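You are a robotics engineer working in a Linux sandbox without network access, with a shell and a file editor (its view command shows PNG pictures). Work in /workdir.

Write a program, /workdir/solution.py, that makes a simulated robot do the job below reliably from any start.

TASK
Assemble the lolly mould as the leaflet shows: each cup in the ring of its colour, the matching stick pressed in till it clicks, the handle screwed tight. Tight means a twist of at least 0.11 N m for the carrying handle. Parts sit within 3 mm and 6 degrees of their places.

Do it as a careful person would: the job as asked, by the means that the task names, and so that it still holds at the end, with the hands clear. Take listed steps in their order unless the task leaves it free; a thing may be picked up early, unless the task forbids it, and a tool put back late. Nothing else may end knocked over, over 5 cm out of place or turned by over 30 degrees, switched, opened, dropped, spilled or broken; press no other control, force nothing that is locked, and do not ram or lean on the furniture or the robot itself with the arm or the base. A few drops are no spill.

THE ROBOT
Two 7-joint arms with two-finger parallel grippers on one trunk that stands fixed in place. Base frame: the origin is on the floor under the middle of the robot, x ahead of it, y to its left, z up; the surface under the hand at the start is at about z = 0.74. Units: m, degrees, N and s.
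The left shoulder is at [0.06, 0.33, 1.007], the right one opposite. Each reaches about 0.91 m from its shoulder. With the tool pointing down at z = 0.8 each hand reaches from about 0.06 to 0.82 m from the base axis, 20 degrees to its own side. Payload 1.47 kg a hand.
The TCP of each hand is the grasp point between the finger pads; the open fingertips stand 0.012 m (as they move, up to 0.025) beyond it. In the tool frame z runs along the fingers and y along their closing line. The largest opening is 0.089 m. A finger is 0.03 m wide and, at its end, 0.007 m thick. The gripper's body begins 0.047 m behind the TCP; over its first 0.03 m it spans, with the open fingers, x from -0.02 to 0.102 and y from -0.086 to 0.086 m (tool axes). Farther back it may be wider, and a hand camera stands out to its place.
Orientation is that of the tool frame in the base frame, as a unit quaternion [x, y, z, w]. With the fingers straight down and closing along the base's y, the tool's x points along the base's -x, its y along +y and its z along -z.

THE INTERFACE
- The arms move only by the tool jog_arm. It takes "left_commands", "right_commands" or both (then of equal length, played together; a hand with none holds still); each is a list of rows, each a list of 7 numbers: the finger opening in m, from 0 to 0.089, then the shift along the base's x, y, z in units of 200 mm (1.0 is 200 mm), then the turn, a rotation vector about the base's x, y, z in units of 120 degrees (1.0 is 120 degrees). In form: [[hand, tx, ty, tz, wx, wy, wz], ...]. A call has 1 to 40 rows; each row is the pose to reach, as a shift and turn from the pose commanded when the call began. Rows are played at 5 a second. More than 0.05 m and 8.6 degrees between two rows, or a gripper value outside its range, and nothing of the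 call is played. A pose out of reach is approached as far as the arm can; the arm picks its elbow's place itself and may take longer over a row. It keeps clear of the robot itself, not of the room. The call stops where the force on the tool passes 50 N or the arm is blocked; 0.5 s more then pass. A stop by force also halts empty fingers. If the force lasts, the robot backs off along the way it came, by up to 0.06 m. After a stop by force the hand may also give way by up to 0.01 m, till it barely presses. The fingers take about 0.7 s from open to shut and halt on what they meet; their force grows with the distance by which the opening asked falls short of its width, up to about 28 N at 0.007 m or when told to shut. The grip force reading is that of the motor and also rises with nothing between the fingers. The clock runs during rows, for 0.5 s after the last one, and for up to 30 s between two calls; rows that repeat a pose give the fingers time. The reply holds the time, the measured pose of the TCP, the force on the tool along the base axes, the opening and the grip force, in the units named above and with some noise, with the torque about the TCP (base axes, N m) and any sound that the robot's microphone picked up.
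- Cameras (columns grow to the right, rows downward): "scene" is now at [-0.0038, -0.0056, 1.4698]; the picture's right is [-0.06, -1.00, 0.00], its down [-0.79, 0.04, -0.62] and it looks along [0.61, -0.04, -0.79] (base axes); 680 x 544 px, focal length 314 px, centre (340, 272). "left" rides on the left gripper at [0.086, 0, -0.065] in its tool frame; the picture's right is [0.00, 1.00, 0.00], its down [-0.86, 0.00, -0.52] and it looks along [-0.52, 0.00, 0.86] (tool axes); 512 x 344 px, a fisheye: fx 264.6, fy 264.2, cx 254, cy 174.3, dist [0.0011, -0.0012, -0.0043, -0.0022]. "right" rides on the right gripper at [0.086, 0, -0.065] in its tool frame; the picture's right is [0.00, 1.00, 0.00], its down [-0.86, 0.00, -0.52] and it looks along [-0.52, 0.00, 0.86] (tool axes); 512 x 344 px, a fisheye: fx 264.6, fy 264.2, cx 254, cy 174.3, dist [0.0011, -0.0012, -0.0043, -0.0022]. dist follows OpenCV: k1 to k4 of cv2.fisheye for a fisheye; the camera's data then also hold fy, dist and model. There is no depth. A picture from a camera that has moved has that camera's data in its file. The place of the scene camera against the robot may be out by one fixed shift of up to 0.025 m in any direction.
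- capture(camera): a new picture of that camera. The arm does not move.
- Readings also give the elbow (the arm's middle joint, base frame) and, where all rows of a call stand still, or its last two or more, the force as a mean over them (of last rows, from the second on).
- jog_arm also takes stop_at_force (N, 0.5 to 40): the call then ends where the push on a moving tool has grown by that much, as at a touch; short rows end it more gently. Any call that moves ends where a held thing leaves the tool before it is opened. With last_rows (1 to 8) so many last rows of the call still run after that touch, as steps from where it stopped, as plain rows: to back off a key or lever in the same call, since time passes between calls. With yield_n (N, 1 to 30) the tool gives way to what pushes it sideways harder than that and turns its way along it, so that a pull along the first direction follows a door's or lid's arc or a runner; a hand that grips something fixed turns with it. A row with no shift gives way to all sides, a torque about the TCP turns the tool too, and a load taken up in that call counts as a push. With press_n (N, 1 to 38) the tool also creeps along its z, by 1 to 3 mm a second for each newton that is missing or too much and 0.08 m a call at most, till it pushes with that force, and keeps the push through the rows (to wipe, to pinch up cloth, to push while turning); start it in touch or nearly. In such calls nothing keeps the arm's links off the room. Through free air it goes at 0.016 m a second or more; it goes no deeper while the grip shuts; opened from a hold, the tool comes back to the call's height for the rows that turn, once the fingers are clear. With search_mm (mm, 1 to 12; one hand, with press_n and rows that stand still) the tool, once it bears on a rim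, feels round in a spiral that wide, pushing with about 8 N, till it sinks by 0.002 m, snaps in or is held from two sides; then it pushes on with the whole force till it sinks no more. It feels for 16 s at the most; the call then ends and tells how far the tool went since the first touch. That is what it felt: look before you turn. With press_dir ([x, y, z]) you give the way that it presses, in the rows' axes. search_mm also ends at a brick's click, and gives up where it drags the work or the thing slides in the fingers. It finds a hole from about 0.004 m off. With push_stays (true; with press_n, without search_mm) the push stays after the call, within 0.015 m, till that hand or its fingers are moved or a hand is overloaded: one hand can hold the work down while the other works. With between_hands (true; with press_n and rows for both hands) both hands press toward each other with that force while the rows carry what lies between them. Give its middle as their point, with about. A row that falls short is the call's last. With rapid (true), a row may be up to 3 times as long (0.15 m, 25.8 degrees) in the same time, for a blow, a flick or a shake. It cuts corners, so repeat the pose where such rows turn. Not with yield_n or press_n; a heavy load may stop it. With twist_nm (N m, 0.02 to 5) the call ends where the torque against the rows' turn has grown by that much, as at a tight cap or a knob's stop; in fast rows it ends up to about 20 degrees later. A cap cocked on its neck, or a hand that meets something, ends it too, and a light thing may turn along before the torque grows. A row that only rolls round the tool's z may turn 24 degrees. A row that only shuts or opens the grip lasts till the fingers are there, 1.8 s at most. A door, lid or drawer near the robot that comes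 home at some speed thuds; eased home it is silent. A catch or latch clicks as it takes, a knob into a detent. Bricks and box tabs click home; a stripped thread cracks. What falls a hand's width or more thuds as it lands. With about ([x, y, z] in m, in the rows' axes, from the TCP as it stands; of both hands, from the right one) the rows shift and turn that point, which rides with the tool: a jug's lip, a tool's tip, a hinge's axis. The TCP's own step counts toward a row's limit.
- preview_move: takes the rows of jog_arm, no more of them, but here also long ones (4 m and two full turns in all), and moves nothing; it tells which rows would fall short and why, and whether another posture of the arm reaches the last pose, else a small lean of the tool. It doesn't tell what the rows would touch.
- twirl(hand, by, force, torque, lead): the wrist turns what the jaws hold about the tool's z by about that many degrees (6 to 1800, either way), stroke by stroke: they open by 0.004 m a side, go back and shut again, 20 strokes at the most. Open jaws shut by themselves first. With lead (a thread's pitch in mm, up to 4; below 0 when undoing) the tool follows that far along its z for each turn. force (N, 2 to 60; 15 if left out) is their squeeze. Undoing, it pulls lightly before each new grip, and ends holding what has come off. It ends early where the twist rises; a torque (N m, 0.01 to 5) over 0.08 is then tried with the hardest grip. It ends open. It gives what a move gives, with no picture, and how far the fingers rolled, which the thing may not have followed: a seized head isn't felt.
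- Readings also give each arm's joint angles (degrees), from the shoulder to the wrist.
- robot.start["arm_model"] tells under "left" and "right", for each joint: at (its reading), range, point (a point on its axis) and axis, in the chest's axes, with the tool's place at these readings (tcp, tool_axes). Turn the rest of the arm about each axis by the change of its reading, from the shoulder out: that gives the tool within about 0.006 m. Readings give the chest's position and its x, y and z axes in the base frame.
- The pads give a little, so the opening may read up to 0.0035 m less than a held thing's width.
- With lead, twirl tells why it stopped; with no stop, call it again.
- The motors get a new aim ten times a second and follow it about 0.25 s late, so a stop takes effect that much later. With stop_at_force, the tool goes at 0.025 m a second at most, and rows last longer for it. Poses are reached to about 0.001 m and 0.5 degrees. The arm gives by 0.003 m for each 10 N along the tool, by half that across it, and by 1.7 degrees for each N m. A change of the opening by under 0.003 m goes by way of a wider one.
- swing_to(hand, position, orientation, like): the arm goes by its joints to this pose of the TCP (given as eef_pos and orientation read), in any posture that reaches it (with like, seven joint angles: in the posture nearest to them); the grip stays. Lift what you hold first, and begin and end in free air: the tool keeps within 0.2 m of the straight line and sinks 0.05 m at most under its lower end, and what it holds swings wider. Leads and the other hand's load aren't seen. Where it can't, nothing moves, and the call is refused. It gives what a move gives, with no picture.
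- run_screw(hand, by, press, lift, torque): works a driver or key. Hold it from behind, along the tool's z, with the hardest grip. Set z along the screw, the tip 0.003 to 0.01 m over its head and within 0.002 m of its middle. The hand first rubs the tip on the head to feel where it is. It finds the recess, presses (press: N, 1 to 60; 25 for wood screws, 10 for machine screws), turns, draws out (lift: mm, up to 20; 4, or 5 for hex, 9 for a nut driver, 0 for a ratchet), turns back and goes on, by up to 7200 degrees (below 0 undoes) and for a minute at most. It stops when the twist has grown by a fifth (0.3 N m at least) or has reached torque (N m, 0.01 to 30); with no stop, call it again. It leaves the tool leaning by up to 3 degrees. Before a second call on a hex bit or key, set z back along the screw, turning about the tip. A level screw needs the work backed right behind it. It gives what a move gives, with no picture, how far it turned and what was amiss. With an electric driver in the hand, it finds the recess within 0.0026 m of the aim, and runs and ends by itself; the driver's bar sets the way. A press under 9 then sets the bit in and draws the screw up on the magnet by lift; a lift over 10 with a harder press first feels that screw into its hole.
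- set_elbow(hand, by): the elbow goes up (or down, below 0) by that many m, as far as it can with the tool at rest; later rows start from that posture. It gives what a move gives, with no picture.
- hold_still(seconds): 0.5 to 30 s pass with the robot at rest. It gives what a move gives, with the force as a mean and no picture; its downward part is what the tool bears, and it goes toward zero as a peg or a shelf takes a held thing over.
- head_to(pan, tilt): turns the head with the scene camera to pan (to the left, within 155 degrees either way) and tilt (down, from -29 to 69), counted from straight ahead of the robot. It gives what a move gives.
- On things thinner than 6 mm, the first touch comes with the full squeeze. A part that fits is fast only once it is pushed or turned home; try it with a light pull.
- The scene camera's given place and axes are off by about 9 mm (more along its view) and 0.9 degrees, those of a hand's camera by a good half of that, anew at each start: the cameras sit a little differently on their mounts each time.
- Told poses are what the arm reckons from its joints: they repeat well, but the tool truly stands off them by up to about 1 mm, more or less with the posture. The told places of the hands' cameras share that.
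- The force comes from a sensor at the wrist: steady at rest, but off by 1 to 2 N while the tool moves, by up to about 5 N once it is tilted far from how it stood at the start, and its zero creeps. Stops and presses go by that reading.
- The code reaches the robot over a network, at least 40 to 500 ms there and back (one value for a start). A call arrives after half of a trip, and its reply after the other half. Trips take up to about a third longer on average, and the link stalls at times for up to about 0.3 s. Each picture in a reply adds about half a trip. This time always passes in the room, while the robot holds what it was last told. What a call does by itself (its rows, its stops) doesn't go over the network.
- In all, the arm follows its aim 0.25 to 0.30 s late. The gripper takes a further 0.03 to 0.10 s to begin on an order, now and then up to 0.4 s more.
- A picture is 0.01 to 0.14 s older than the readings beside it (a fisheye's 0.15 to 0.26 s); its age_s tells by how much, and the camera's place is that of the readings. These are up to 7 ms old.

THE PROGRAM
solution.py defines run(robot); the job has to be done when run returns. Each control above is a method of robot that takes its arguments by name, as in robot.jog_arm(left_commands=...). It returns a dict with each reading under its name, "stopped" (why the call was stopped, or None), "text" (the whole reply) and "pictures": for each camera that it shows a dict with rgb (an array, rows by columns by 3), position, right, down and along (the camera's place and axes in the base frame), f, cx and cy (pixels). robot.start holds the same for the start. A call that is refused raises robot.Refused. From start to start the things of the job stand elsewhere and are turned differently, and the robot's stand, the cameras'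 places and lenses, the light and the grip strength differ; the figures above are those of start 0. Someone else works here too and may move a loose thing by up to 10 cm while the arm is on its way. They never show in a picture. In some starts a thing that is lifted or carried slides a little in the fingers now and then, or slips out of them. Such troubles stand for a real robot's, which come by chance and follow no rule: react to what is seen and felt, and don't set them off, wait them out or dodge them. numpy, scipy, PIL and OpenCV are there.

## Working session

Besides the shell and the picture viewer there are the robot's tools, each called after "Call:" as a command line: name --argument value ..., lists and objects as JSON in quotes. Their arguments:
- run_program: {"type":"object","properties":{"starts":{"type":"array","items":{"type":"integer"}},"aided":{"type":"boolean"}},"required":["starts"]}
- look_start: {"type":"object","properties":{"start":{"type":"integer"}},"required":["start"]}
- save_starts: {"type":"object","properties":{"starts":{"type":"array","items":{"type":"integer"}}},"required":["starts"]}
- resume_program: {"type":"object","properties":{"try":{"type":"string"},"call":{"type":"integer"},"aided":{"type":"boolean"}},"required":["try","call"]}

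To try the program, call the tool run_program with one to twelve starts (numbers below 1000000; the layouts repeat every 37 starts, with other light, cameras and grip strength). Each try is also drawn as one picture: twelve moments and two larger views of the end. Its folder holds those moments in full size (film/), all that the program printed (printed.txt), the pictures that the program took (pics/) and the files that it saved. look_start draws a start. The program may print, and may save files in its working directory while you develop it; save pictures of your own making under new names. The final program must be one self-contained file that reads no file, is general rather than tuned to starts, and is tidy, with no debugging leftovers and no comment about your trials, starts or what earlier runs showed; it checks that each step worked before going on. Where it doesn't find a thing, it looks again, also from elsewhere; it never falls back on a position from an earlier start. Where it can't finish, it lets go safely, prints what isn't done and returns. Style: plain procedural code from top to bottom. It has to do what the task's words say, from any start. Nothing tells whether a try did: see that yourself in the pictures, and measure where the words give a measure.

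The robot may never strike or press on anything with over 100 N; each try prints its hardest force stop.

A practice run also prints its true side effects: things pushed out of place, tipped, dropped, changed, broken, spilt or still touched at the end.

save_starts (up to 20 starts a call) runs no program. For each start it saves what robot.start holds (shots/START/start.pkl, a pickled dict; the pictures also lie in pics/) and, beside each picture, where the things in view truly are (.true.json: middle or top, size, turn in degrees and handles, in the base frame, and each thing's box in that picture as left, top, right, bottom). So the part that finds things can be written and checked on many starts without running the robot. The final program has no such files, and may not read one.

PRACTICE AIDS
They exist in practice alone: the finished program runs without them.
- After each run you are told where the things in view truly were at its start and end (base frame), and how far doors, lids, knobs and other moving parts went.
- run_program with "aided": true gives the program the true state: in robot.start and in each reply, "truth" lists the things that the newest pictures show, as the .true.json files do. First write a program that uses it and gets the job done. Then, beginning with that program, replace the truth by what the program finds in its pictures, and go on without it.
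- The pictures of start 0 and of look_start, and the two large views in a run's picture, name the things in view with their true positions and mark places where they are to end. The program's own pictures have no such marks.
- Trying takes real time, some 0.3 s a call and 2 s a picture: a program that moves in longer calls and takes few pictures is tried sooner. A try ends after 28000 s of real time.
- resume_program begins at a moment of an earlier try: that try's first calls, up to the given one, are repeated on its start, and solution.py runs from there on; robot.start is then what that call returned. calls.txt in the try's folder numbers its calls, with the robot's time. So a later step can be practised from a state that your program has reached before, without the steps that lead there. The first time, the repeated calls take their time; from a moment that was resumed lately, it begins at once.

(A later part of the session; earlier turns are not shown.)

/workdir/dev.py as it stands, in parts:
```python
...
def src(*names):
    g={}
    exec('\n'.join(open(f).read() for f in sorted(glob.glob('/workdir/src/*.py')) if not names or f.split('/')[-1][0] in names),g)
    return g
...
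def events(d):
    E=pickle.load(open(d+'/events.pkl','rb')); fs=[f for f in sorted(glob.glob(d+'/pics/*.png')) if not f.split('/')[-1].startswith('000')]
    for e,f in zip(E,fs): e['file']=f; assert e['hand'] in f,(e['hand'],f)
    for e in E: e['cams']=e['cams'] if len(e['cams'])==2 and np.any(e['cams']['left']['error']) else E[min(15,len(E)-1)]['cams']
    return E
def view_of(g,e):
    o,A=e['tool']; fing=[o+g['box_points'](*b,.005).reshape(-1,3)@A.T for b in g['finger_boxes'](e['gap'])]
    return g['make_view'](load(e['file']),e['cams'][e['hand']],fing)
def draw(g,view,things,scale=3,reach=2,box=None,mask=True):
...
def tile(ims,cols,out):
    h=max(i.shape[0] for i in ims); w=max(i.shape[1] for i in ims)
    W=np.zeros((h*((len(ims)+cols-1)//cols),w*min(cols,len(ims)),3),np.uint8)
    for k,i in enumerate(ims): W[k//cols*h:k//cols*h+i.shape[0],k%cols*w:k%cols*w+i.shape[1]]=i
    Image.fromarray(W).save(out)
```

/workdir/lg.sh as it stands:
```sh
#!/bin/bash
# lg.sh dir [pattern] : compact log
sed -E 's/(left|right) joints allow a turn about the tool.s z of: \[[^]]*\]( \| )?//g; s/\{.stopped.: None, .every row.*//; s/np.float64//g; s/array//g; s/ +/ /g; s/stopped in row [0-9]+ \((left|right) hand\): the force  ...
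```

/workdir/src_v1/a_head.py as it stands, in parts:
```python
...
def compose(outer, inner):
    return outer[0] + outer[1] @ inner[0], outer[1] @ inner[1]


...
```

View /workdir/v/a.png

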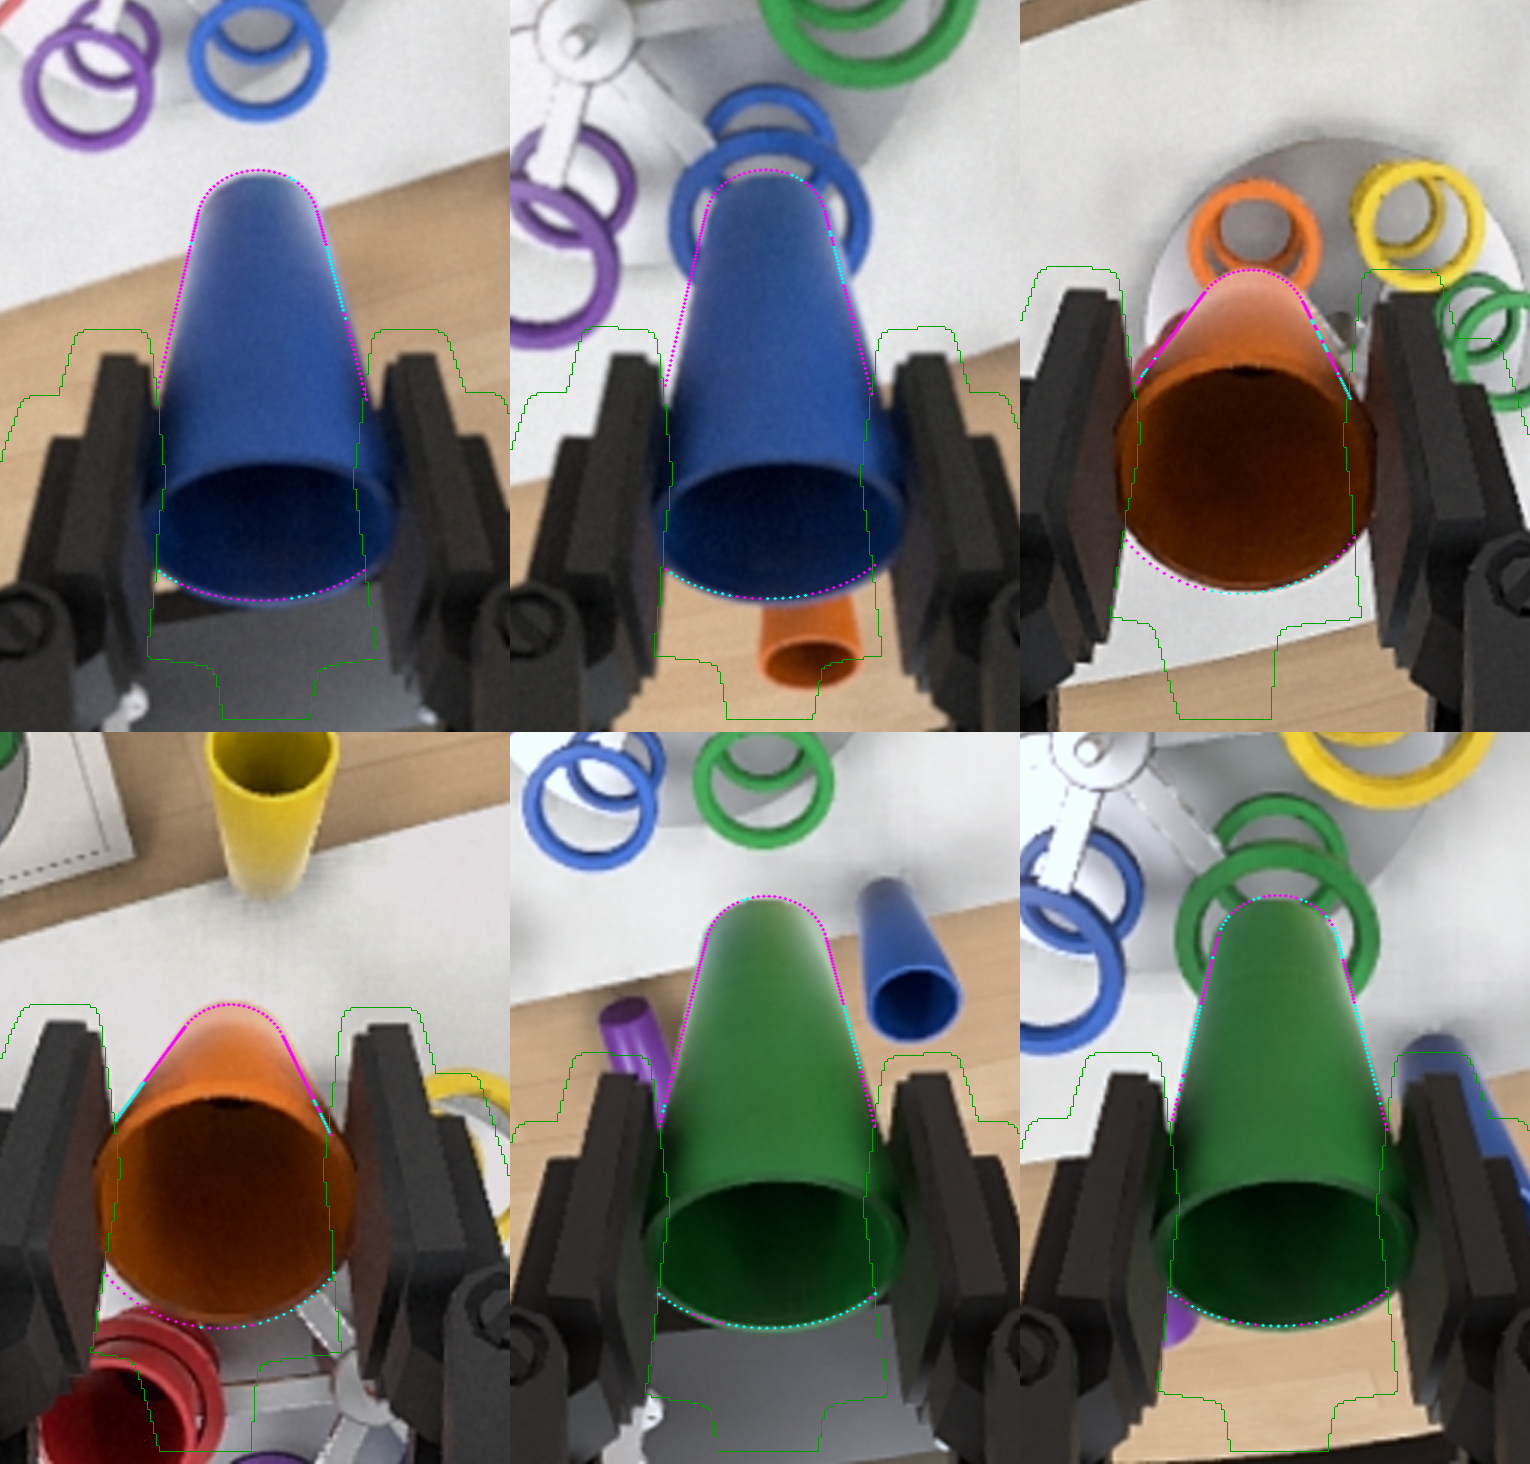

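```bash
cd /workdir; cat > g1.py <<'E'
from dev import *
G=src(); globals().update(G)
ims=[]
E=events('runs/010_start9')
L=[e for e in E if e['load'] and 'cup' not in e['load']['name']]
for k in (0,3,5,6,9,11,12,13):
    e=L[k]; v=view_of(G,e); l=L[k-k%2]['load']
    ims.append(draw(G,v,[(l['name'],compose(e['tool'],l['held']))],2,box=(160,90,350,344)))
tile(ims,4,'v/a.png')
E
python g1.py; ./lg.sh runs/010_start9 | grep -v "pic \|find\|preview\|LOAD" | awk '/name.: .green stick/{p=1} p' | head -24;  ./lg.sh runs/010_start9 | grep -v "pic \|find\|preview\|LOAD" | awk '/name.: .handle/{p=1} p'
```

```text
PLAN 1527 {'cost': (0.06), 'name': 'green stick', 'hand': 'right', 'grasp': ([ 0.6031, -0.1902, 0.8468, -0.5593, 0. ]), 'hold': (0.03698462670009503), 'place': ([ 0.5621, 0.0483, 0.8679, 21.9926, 0.0442]), 
 #156 t410 r n19 p[0.6031, -0.1903, 0.9069] F[0.3, 0.1, 0.1] T0.0 g0.0316 j[7, 21, 8, 100, -3, 59, 17] 
TRACK green stick 0.83 [ 0.6022 -0.1904 0.8098] tilt 0.1 ERR [-0.8 -0.4 -0.2] ttilt 0
 #158 t412 r n2 p[0.6026, -0.1905, 0.8871] F[0.4, -0.1, 0.5] T-0.01 g0.0316 j[8, 22, 8, 102, -4, 56, 17] 
 #159 t415 r n10 sf5 p[0.602, -0.1905, 0.8464] F[0.4, 0.2, 0.4] T0.0 g0.0316 j[8, 25, 8, 105, -4, 51, 18] 
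 #160 t416 r n2 p[0.6019, -0.1905, 0.8464] F[0.4, 0.3, 0.5] T0.0 g0.0152 j[8, 25, 8, 105, -4, 51, 18] 
 #161 t418 r n4 p[0.6016, -0.1905, 0.9055] F[0.3, 0.0, 0.1] T0.0 g0.0152 j[8, 20, 8, 101, -3, 59, 17] 
 #162 t422 r n13 p[0.5624, 0.0485, 1.0003] F[0.5, 0.2, 0.3] T0.0 g0.0148 j[26, 33, 17, 67, -9, 81, 20] 
TSTAND 0.42 [0.6184 0.0694 0.7865] tilt 0.1 ERR [-0.6 -0.6 -0.5] ttilt 0 yaw 20.4 -160.0
AIM [ 0.5646 0.0502 0.868 21.9926 -4.6178]
 #164 t425 r n6 p[0.5644, 0.0495, 0.9367] F[0.2, 0.2, 0.2] T0.0 g0.0148 j[26, 39, 16, 67, -9, 79, 19] 
TSTAND 0.45 [0.6184 0.0694 0.7865] tilt 0.1 ERR [-0.6 -0.6 -0.5] ttilt 0 yaw 20.4 -160.0
AIM [ 0.5641 0.0496 0.8685 21.9926 -3.4722]
 #166 t428 r n2 p[0.564, 0.0497, 0.9368] F[0.2, -0.1, 0.2] T0.0 g0.0148 j[26, 38, 16, 69, -9, 78, 20] 
 #167 t431 r n14 sf5 p[0.5641, 0.05, 0.8757] F[0.4, 0.1, 0.4] T0.0 g0.0148 j[26, 40, 16, 75, -10, 69, 20] 
 #168 t434 r n8 sf12 p[0.5653, 0.0496, 0.8675] F[-0.2, -0.7, 6.8] T-0.01 g0.0148 j[26, 41, 16, 76, -10, 67, 20] heard: snap
 #169 t436 r n2 p[0.5653, 0.0496, 0.8676] F[0.3, 0.2, 0.3] T-0.01 g0.0244 j[26, 40, 16, 76, -10, 67, 20] 
 #170 t438 r n4 p[0.5641, 0.0493, 0.9124] F[0.4, 0.2, 0.0] T0.0 g0.0244 j[26, 39, 16, 72, -9, 74, 20] 
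WORK ['blue cup', 'green cup', 'green stick', 'orange cup', 'purple cup', 'red cup', 'yellow cup'] cpu 53
PLAN 1274 {'cost': (0.29), 'name': 'yellow stick', 'hand': 'right', 'grasp': ([ 0.5428, -0.1266, 0.8471, -7.1544, 0. ]), 'hold': (0.03698462679866389), 'place': ([ 0.6084, 0.0102, 0.8679, -13.1819, 0.04 ]), 
 #172 t443 r n14 p[0.5436, -0.1263, 0.9074] F[0.3, 0.1, 0.4] T0.0 g0.0316 j[14, 14, 9, 110, -2, 56, 32] 
TRACK yellow stick 0.73 [ 0.5419 -0.1273 0.8101] tilt 0.0 ERR [-1.1 -0.3 0.1] ttilt 0
 #174 t445 r n2 p[0.5408, -0.1268, 0.8873] F[0.5, 0.1, 0.3] T0.0 g0.0316 j[15, 15, 9, 112, -3, 53, 32] 
 #175 t448 r n10 sf5 p[0.5419, -0.1274, 0.8468] F[0.4, -0.1, 0.4] T0.0 g0.0316 j[15, 19, 8, 114, -4, 47, 33] 
PLAN 34 {'cost': (2.6), 'name': 'handle', 'hand': 'right', 'grasp': ([ 0.3915, -0.1434, 0.7706, -40.0378, 40. ]), 'hold': 0.102, 'place': ([ 0.6241, 0.0555, 0.9243, -69.4236, -44.8803]), 
 #253 t613 r n21 p[0.3916, -0.1434, 0.9001] F[0.2, 0.0, 0.4] T0.0 g0.0456 j[29, -12, 19, 146, -47, 54, 120] 
TRACK handle 0.66 [ 0.4275 -0.1753 0.7507] tilt 84.8 ERR [-0.5 -1.3 -1.3] ttilt 85
 #255 t615 r n4 p[0.3911, -0.1442, 0.8106] F[0.2, -0.1, 0.3] T0.01 g0.0456 j[27, 4, 20, 147, -63, 48, 138] 
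 #256 t618 r n10 sf5 p[0.3912, -0.1436, 0.7708] F[0.1, 0.3, 0.2] T0.0 g0.0456 j[28, 12, 18, 145, -70, 47, 147] 
 #257 t620 r n2 p[0.3911, -0.1437, 0.7708] F[-0.1, 0.3, 0.2] T-0.01 g0.0296 j[28, 12, 18, 145, -70, 47, 147] 
 #258 t622 r n4 p[0.391, -0.1443, 0.83] F[0.2, 0.0, -0.6] T0.0 g0.0296 j[27, 0, 20, 147, -58, 49, 134] 
 #259 t627 r n20 p[0.6247, 0.0558, 1.0003] F[0.2, 0.2, 0.0] T0.05 g0.0296 j[12, 43, 15, 62, 36, 77, 84] 
TSTAND 0.69 [0.618 0.0722 0.7865] tilt 0.1 ERR [-2. 2.2 -0.5] ttilt 0 yaw 19.6 -160.0
AIM [ 0.6241 0.0573 0.9242 -69.4236 -44.4006]
 #261 t630 r n6 p[0.624, 0.0575, 0.9407] F[0.3, 0.0, -0.1] T0.04 g0.0296 j[12, 45, 15, 67, 36, 71, 79] 
TSTAND 0.6 [0.6181 0.0723 0.7865] tilt 0.1 ERR [-1.9 2.3 -0.5] ttilt 0 yaw 19.8 -160.0
AIM [ 0.6241 0.0575 0.9245 -69.4236 -44.1669]
 #263 t633 r n2 p[0.624, 0.0575, 0.9408] F[0.4, 0.1, 0.0] T0.06 g0.0296 j[12, 45, 15, 67, 36, 71, 79] 
 #264 t634 r n3 sf5 p[0.6241, 0.0573, 0.9318] F[0.3, 0.3, 0.1] T0.06 g0.0296 j[13, 45, 14, 68, 36, 70, 79] 
 #265 t637 r n8 sf4 p[0.625, 0.056, 0.9251] F[0.4, -0.2, 0.8] T0.06 g0.0296 j[12, 46, 15, 68, 36, 70, 78] FSTOP
 #266 t638 r n2 p[0.625, 0.056, 0.9251] F[0.4, 0.2, 0.6] T0.07 g0.038 j[12, 46, 15, 68, 36, 70, 78] 
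 #267 t640 r n4 p[0.6247, 0.0562, 0.975] F[0.3, 0.3, 0.3] T0.06 g0.038 j[12, 44, 15, 64, 36, 75, 82] 
WORK ['blue cup', 'blue stick', 'green cup', 'green stick', 'handle', 'orange cup', 'orange stick', 'purple cup', 'purple stick', 'red cup', 'red stick', 'yellow cup', 'yellow stick'] cpu 62
 #268 t645 r n20 p[0.3297, -0.6006, 1.0496] F[0.4, 0.0, 0.3] T-0.01 g0.038 j[-21, -20, -20, 122, -7, 77, 6] 
PLAN 1 {'cost': (0.0), 'name': 'handle', 'hand': 'left', 'hold': (0.10769332683243907), 'grasp': ([ 0.618 , 0.0722, 0.9287, -24.7892, 0. ]), 'place': ([ 0.618 , 0.0722, 0.9287, -24.7892, 0. ])}
 #270 t650 l n20 p[0.6182, 0.0721, 0.989] F[0.3, 0.2, 0.4] T0.01 g0.046 j[46, 32, -31, 74, 17, 79, -9] 
TRACK handle 0.66 [0.6186 0.069 0.875 ] tilt 0.0 ERR [-1.4 -1. -0. ] ttilt 0
 #272 t652 l n2 p[0.6187, 0.0687, 0.9691] F[0.5, -0.5, 0.0] T0.0 g0.046 j[47, 33, -31, 76, 16, 75, -9] 
 #273 t656 l n10 sf5 p[0.6182, 0.0696, 0.9283] F[-0.2, 0.0, 0.3] T0.01 g0.046 j[47, 34, -30, 82, 17, 69, -9] 
 #274 t718 twirl l n0 {'by': 900, 'force': 20, 'torque': 0.22, 'lead': 1} p[0.6194, 0.0695, 0.9276] F[0.3, 0.5, 0.4] T0.0 g0.0444 j[25, 31, 0, 81, 0, 68, 0] fingers rolled: 900.0 | strokes: 7
 #275 t781 twirl l n0 {'by': 900, 'force': 20, 'torque': 0.22, 'lead': 1} p[0.6196, 0.0694, 0.9267] F[0.5, 0.2, 0.3] T-0.01 g0.0444 j[21, 31, 6, 81, -3, 69, 2] fingers rolled: 900.0 | strokes: 7
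 #276 t824 twirl l n0 {'by': 900, 'force': 20, 'torque': 0.22, 'lead': 1} p[0.6193, 0.0697, 0.9259] F[0.6, 0.3, 0.4] T0.01 g0.0436 j[20, 32, 7, 81, -4, 69, -1] fingers rolled: 352.0 | strokes: 6 | stopped: the twist at the wrist rose to the
 #277 t826 l n4 p[0.6194, 0.0699, 0.9766] F[0.0, 0.2, 0.5] T0.0 g0.0452 j[20, 30, 7, 74, -4, 76, -2] 
 #278 t830 l n17 p[0.3299, 0.5999, 1.0495] F[0.6, 0.0, 0.8] T0.0 g0.0452 j[-16, -21, -24, 122, -9, 77, 8] 
```

View /workdir/v/a.png

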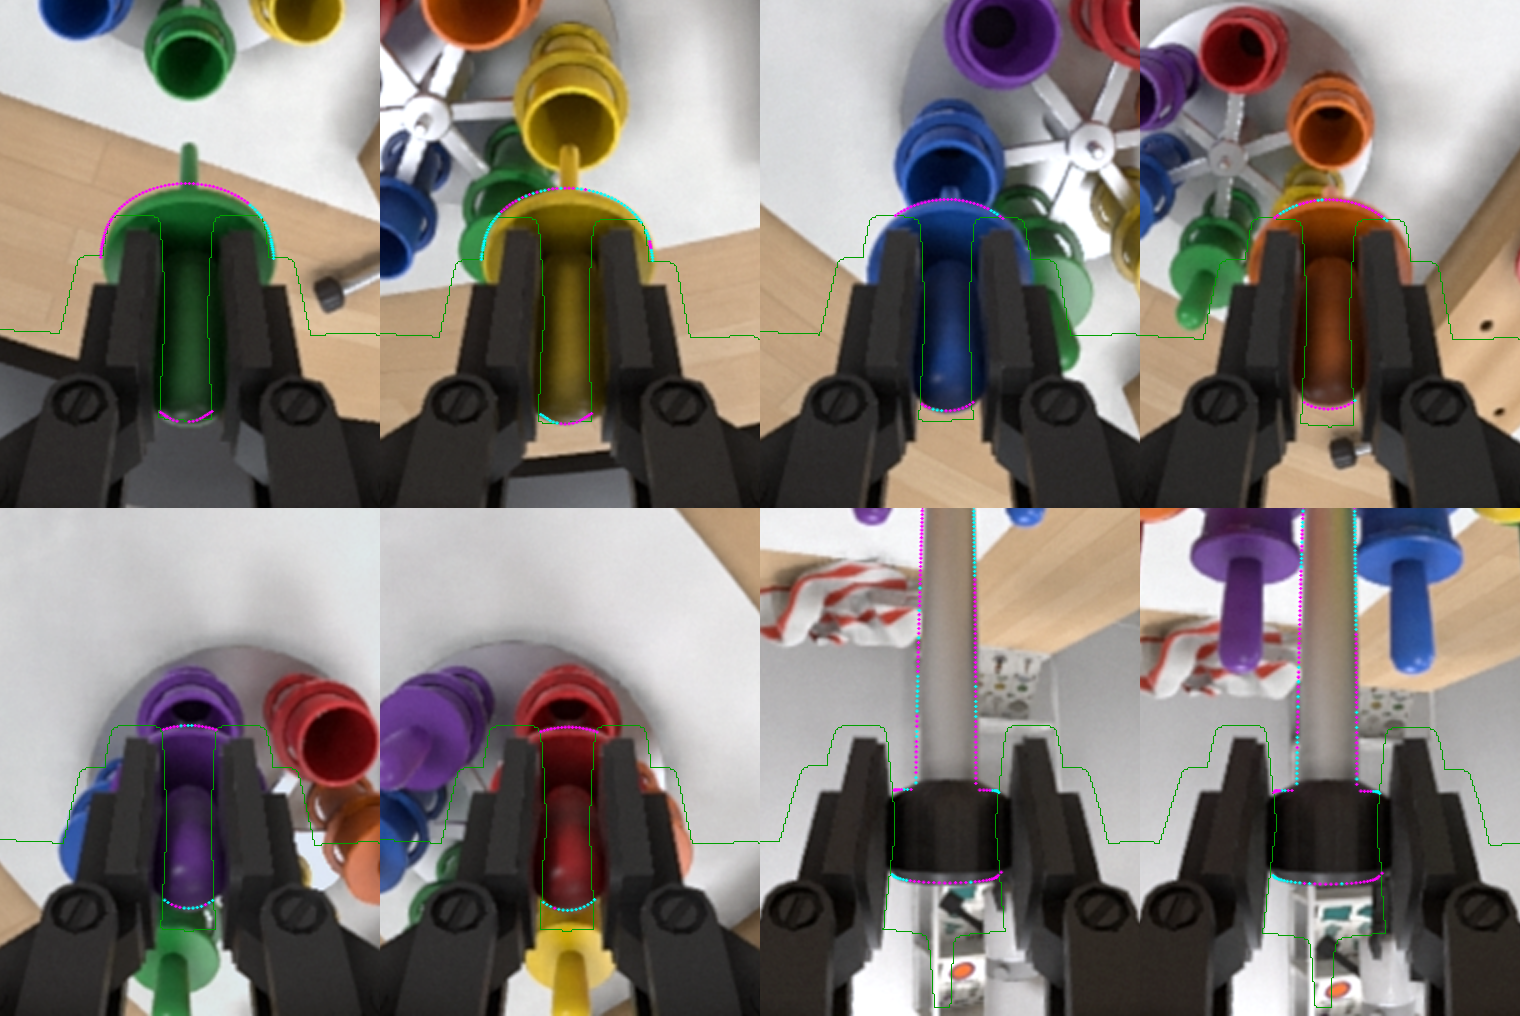

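```bash
cd /workdir; ./lg.sh runs/010_start2 | grep -v "pic \|find\|preview" | awk '/^PLAN/{p=1} p' | head -9; echo; ./lg.sh runs/010_start9 "TSTAND|search|^PLAN" 200 | cut -c1-200 | awk '/TSTAND/{k=$3 $4; if(substr(k,1,6)!=l) print; l=substr(k,1,6); next} {print substr($0,1,(/search/?330:60))}' ; grep search runs/010_start{0,9,12}/log.txt | sed 's/.*\] |//' | cut -c1-400; ./lg.sh runs/010_start12 | grep -v "pic \|find\|preview" | awk '/name.: .green cup/{p=1} p' | head -22; ./lg.sh runs/010_start9 | grep -v "pic \|find\|preview\|LOAD" | awk '/name.: .purple cup/{p=1} p' | head -20
```

```text
PLAN 131 {'cost': (0.0), 'name': 'stand', 'hand': 'right', 'hold': (0.08977225575051662), 'grasp': ([ 0.5002, -0.064 , 0.8378, 31.1406, 0. ]), 'place': ([ 0.5602, -0.064 , 0.8378, 31.1406, 0. ])}
 #32 t90 r n19 p[0.4998, -0.0639, 0.9001] F[0.1, 0.5, 0.1] T0.01 g0.0235 j[30, 12, 1, 113, 0, 55, 0] 
TSTAND 0.67 [ 0.5 -0.0641 0.7865] tilt 0.1 ERR [ 1. 0.9 -0.5] ttilt 0 yaw -16.3 164.0
 #34 t92 r n2 p[0.5003, -0.0646, 0.878] F[0.1, 0.1, 0.1] T0.01 g0.0235 j[30, 14, 1, 114, 0, 52, 0] 
 #35 t94 r n10 sf5 p[0.4997, -0.0644, 0.8376] F[0.0, 0.1, -0.1] T0.0 g0.0235 j[30, 18, 1, 117, 0, 45, 0] 
 #36 t95 r n2 p[0.4997, -0.0644, 0.8376] F[-0.1, 0.2, 0.1] T-0.01 g0.0213 j[30, 18, 1, 117, 0, 45, 0] 
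 #37 t96 r n2 p[0.4997, -0.0644, 0.8376] F[0.0, 0.2, -0.1] T0.01 g0.024 j[30, 18, 1, 117, 0, 45, 0] 
SETBACK the fingers didn't close on the stand last like 0.6323977484536684 sup 0.6660887767669937
WORK [] cpu 30

PLAN 1346 {'cost': (0.01), 'name': 'green cup', 'hand': 'lef
TSTAND 0.76 [0.6264 0.0758 0.7865] tilt 0.1 ERR [-0.6 -1.2 -0.5] ttilt 0 yaw 24.0 -156.0
PLAN 1102 {'cost': (0.03), 'name': 'blue cup', 'hand': 'left
PLAN 637 {'cost': (0.17), 'name': 'yellow cup', 'hand': 'lef
 #80 t217 l n3 {'press_n': 8, 'press_dir': [0, 0, -1], 'search_mm': 5} p[0.6109, 0.0093, 0.8378] F[-0.4, 2.8, 11.7] T0.03 g0.0348 j[38, 38, -10, 87, 6, 52, 12] the left tool went since the first touch
PLAN 298 {'cost': (0.4), 'name': 'orange cup', 'hand': 'left
TSTAND 0.74 [0.6223 0.069 0.7865] tilt 0.1 ERR [-0.7 -1. -0.5] ttilt 0 yaw 19.9 -160.0
 #97 t259 l n3 {'press_n': 8, 'press_dir': [0, 0, -1], 'search_mm': 5} p[0.6686, 0.0295, 0.8404] F[-1.3, 0.5, 2.2] T0.0 g0.0352 j[38, 38, -12, 92, 3, 35, 17] the left tool went since the first touch: 
PLAN 91 {'cost': (0.96), 'name': 'red cup', 'hand': 'left', 
TSTAND 0.69 [0.6212 0.0691 0.7865] tilt 0.1 ERR [-0.8 0.1 -0.5] ttilt 0 yaw 19.7 -160.0
 #114 t301 l n3 {'press_n': 8, 'press_dir': [0, 0, -1], 'search_mm': 5} p[0.673, 0.0887, 0.8412] F[-1.8, -0.2, 1.9] T-0.02 g0.036 j[51, 41, -30, 92, -10, 41, 76] the left tool went since the first tou
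PLAN 0 None
PLAN 417 {'cost': (7.4), 'name': 'purple cup', 'hand': 'righ
PLAN 357 {'cost': (0.03), 'name': 'purple cup', 'hand': 'lef
TSTAND 0.53 [0.6186 0.069 0.7865] tilt 0.1 ERR [-0.4 -1. -0.5] ttilt 0 yaw 20.2 -160.0
PLAN 1527 {'cost': (0.06), 'name': 'green stick', 'hand': 'r
PLAN 1274 {'cost': (0.29), 'name': 'yellow stick', 'hand': '
PLAN 862 {'cost': (0.35), 'name': 'blue stick', 'hand': 'rig
TSTAND 0.47 [0.6191 0.0693 0.7865] tilt 0.1 ERR [ 0.1 -0.7 -0.5] ttilt 0 yaw 20.3 -160.0
PLAN 585 {'cost': (0.67), 'name': 'orange stick', 'hand': 'r
TSTAND 0.56 [0.6189 0.0696 0.7865] tilt 0.1 ERR [-0.1 -0.4 -0.5] ttilt 0 yaw 20.3 -160.0
 #217 t537 r n3 {'press_n': 20, 'press_dir': [0, 0, -1], 'search_mm': 5} p[0.6633, 0.0307, 0.8712] F[-0.5, -0.3, 2.1] T-0.01 g0.0148 j[22, 39, 12, 84, -12, 39, 7] the right tool went since the first t
PLAN 298 {'cost': (0.88), 'name': 'purple stick', 'hand': 'r
TSTAND 0.48 [0.6191 0.0695 0.7865] tilt 0.1 ERR [-0.9 -0.5 -0.5] ttilt 0 yaw 20.6 -160.0
PLAN 163 {'cost': (0.91), 'name': 'red stick', 'hand': 'righ
TSTAND 0.58 [0.6187 0.0697 0.7865] tilt 0.1 ERR [-1.3 -0.3 -0.5] ttilt 0 yaw 20.0 -160.0
PLAN 34 {'cost': (2.6), 'name': 'handle', 'hand': 'right', '
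PLAN 1 {'cost': (0.0), 'name': 'handle', 'hand': 'left', 'ho
 the right tool went since the first touch: [0.0032, -0.0042, -0.0021]
 the left tool went since the first touch: [-0.0078, -0.007, 0.0]
 stopped in row 3 (left hand): it sank and bears again, or is held from two sides; the commanded pose is now the measured one
 stopped in row 3 (left hand): it sank and bears again, or is held from two sides; the commanded pose is now the measured one
 heard: snap | stopped in row 3 (right hand): it sank and bears again, or is held from two sides; the commanded pose is now the measured one
 the left tool went since the first touch: [-0.0045, 0.0035, -0.0028]
 the right tool went since the first touch: [0.0045, 0.0028, -0.0017]
PLAN 684 {'cost': (0.9), 'name': 'green cup', 'hand': 'left', 'grasp': ([ 0.6463, 0.119 , 0.8342, -64.7869, 24. ]), 'hold': (0.08630708235875811), 'place': ([ 0.6306, -0.1006, 0.8423, -67.0477, 24.0279]), 
 #111 t264 l n21 p[0.6461, 0.1191, 0.8998] F[0.4, 0.2, 0.3] T-0.02 g0.0512 j[35, 25, -23, 102, 40, 45, -76] 
TRACK green cup 0.86 [0.6462 0.1188 0.7878] tilt 0.1 ERR [-0.8 -0.2 -0.2] ttilt 0
 #113 t266 l n2 p[0.6464, 0.1191, 0.8742] F[0.4, 0.1, 0.5] T-0.02 g0.0512 j[34, 27, -21, 103, 43, 43, -79] 
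 #114 t268 l n10 sf5 p[0.6463, 0.1187, 0.8342] F[0.3, 0.4, 0.3] T-0.03 g0.0512 j[32, 31, -19, 104, 47, 39, -83] 
 #115 t269 l n2 p[0.6462, 0.1179, 0.8344] F[0.3, 0.5, 0.2] T-0.03 g0.0355 j[33, 31, -19, 104, 46, 39, -82] 
 #116 t271 l n4 p[0.6462, 0.1184, 0.8937] F[0.4, 0.2, 0.3] T-0.02 g0.0355 j[34, 26, -21, 102, 40, 45, -76] 
 #117 t274 l n12 p[0.6303, -0.1006, 1.0003] F[0.4, 0.4, 0.5] T-0.04 g0.0355 j[47, 36, -21, 71, 30, 58, -47] 
LOAD green cup like 0.82 moved [-3.3 -0.4 -3.1] axis [ 0.474 0.013 -0.88 ] [ 0.6298 -0.0988 0.9551] tilt 4.6 ERR [-1.2 1.2 0.1] ttilt 1 | prior [-0.6 0.2 -1.3] ttilt 1
TSTAND 0.67 [ 0.6326 -0.0404 0.7865] tilt 0.0 ERR [-0.4 0.6 -0.5] ttilt 0 yaw 88.1 -92.0
AIM [ 0.6297 -0.099 0.8412 -67.0477 28.3034]
 #119 t276 l n7 p[0.6299, -0.099, 0.9085] F[0.4, 0.5, 0.3] T-0.04 g0.0355 j[47, 37, -17, 84, 39, 42, -58] 
LOAD green cup like 0.63 moved [-0.3 -0. 0.3] axis [ 0.475 0.016 -0.88 ] [ 0.6299 -0.1005 0.8629] tilt 0.6 ERR [-1.1 1.5 -0.1] ttilt 4 | prior [-1. 1.5 0.3] ttilt 4
TSTAND 0.64 [ 0.6326 -0.0404 0.7865] tilt 0.0 ERR [-0.4 0.6 -0.5] ttilt 0 yaw 88.1 -92.0
AIM [ 0.6297 -0.0991 0.8416 -67.0477 28.3691]
 #121 t278 l n2 p[0.6298, -0.0992, 0.9088] F[0.3, 0.7, 0.4] T-0.05 g0.0355 j[47, 37, -17, 85, 40, 41, -58] 
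 #122 t281 l n13 sf5 p[0.6299, -0.0991, 0.8489] F[0.3, 0.4, 0.5] T-0.03 g0.0355 j[45, 42, -13, 86, 43, 35, -62] 
 #123 t283 l n8 sf4 p[0.6303, -0.0993, 0.8459] F[0.3, 0.5, 1.2] T-0.03 g0.0355 j[44, 42, -13, 86, 43, 34, -63] FSTOP
 #124 t300 l n3 {'press_n': 8, 'press_dir': [0, 0, -1], 'search_mm': 5} p[0.6259, -0.0957, 0.843] F[0.0, -1.6, 7.2] T-0.07 g0.0349 j[42, 41, -10, 88, 42, 33, -64] the left tool went since the first touch: [-0.0045, 0.0035, -0.0028]
 #125 t302 l n2 p[0.6257, -0.0957, 0.8433] F[0.6, 0.5, 0.6] T-0.06 g0.0448 j[42, 41, -10, 88, 42, 33, -64] 
 #126 t303 l n4 p[0.6258, -0.0928, 0.8856] F[0.0, 0.5, 0.1] T-0.03 g0.0448 j[43, 37, -12, 87, 38, 38, -60] 
WORK ['blue cup', 'green cup', 'red cup'] cpu 61
PLAN 417 {'cost': (7.4), 'name': 'purple cup', 'hand': 'right', 'grasp': ([ 0.3912, 0.1498, 0.7703, -1.7518, 40. ]), 'hold': 0.068, 'place': ([ 0.4332, -0.0042, 0.8086, -17.4896, -47.5217]), 
 #119 t324 r n13 p[0.372, -0.0878, 1.0158] F[0.5, -0.2, 0.2] T0.0 g0.0508 j[-8, -42, 49, 140, 11, 53, 47] 
 #120 t328 r n12 p[0.391, 0.15, 0.9] F[0.3, 0.0, 0.3] T0.0 g0.0508 j[-51, -45, 108, 116, 10, 31, 64] 
TRACK purple cup 0.89 [0.42 0.1485 0.7551] tilt 87.3 ERR [ 0. -0.5 -0.9] ttilt 87
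 #122 t331 r n4 p[0.3921, 0.1498, 0.8107] F[0.2, 0.1, 0.2] T0.0 g0.0508 j[-58, -53, 119, 117, 15, 22, 66] 
 #123 t334 r n10 sf5 p[0.3923, 0.1497, 0.7702] F[0.3, -0.3, 0.4] T0.03 g0.0508 j[-61, -57, 123, 116, 17, 18, 67] 
 #124 t336 r n2 p[0.3923, 0.1496, 0.7701] F[0.1, -0.1, 0.4] T0.02 g0.0344 j[-61, -57, 123, 116, 17, 18, 67] 
 #125 t337 r n4 p[0.3918, 0.1496, 0.8292] F[0.4, -0.1, -0.1] T0.01 g0.0344 j[-57, -51, 117, 117, 12, 24, 67] 
 #126 t342 r n20 p[0.4337, -0.0034, 1.0007] F[0.5, 0.1, 0.3] T0.05 g0.0344 j[-124, -40, 131, 72, 52, 122, 31] 
AIM [ 0.4315 -0.003 0.8099 -17.4896 -42.4414]
 #128 t346 r n8 p[0.4316, -0.0035, 0.8421] F[0.4, 0.1, 0.1] T0.03 g0.0344 j[-117, -48, 131, 88, 54, 102, 20] 
AIM [ 0.4315 -0.0031 0.8092 -17.4896 -42.9363]
 #130 t348 r n2 p[0.4315, -0.0034, 0.8413] F[0.4, 0.1, 0.1] T0.04 g0.0344 j[-118, -48, 131, 88, 54, 103, 20] 
 #131 t350 r n6 sf5 p[0.4315, -0.0035, 0.817] F[0.4, 0.0, 0.2] T0.02 g0.0344 j[-119, -50, 134, 88, 55, 100, 18] 
 #132 t352 r n9 sf3 p[0.4312, -0.0026, 0.81] F[0.5, 0.0, 0.7] T0.04 g0.0344 j[-119, -51, 134, 88, 55, 100, 19] FSTOP
 #133 t354 r n2 p[0.4312, -0.0026, 0.8101] F[0.4, -0.1, 0.2] T0.02 g0.0444 j[-118, -50, 133, 89, 55, 99, 18] 
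 #134 t356 r n4 p[0.4308, -0.0025, 0.8604] F[0.6, 0.0, 0.2] T0.04 g0.0444 j[-117, -46, 130, 88, 53, 104, 21] 
WORK ['blue cup', 'green cup', 'orange cup', 'red cup', 'yellow cup'] cpu 51
 #135 t361 r n20 p[0.3304, -0.6006, 1.0491] F[0.2, 0.3, 0.2] T-0.01 g0.0444 j[-140, 50, 123, 119, -40, 94, 37] 
 #136 t365 swing r n0 p[0.3297, -0.6, 1.0502] F[0.4, 0.1, 0.1] T0.0 g0.0444 j[-20, -20, -21, 122, -7, 77, 7] 
```

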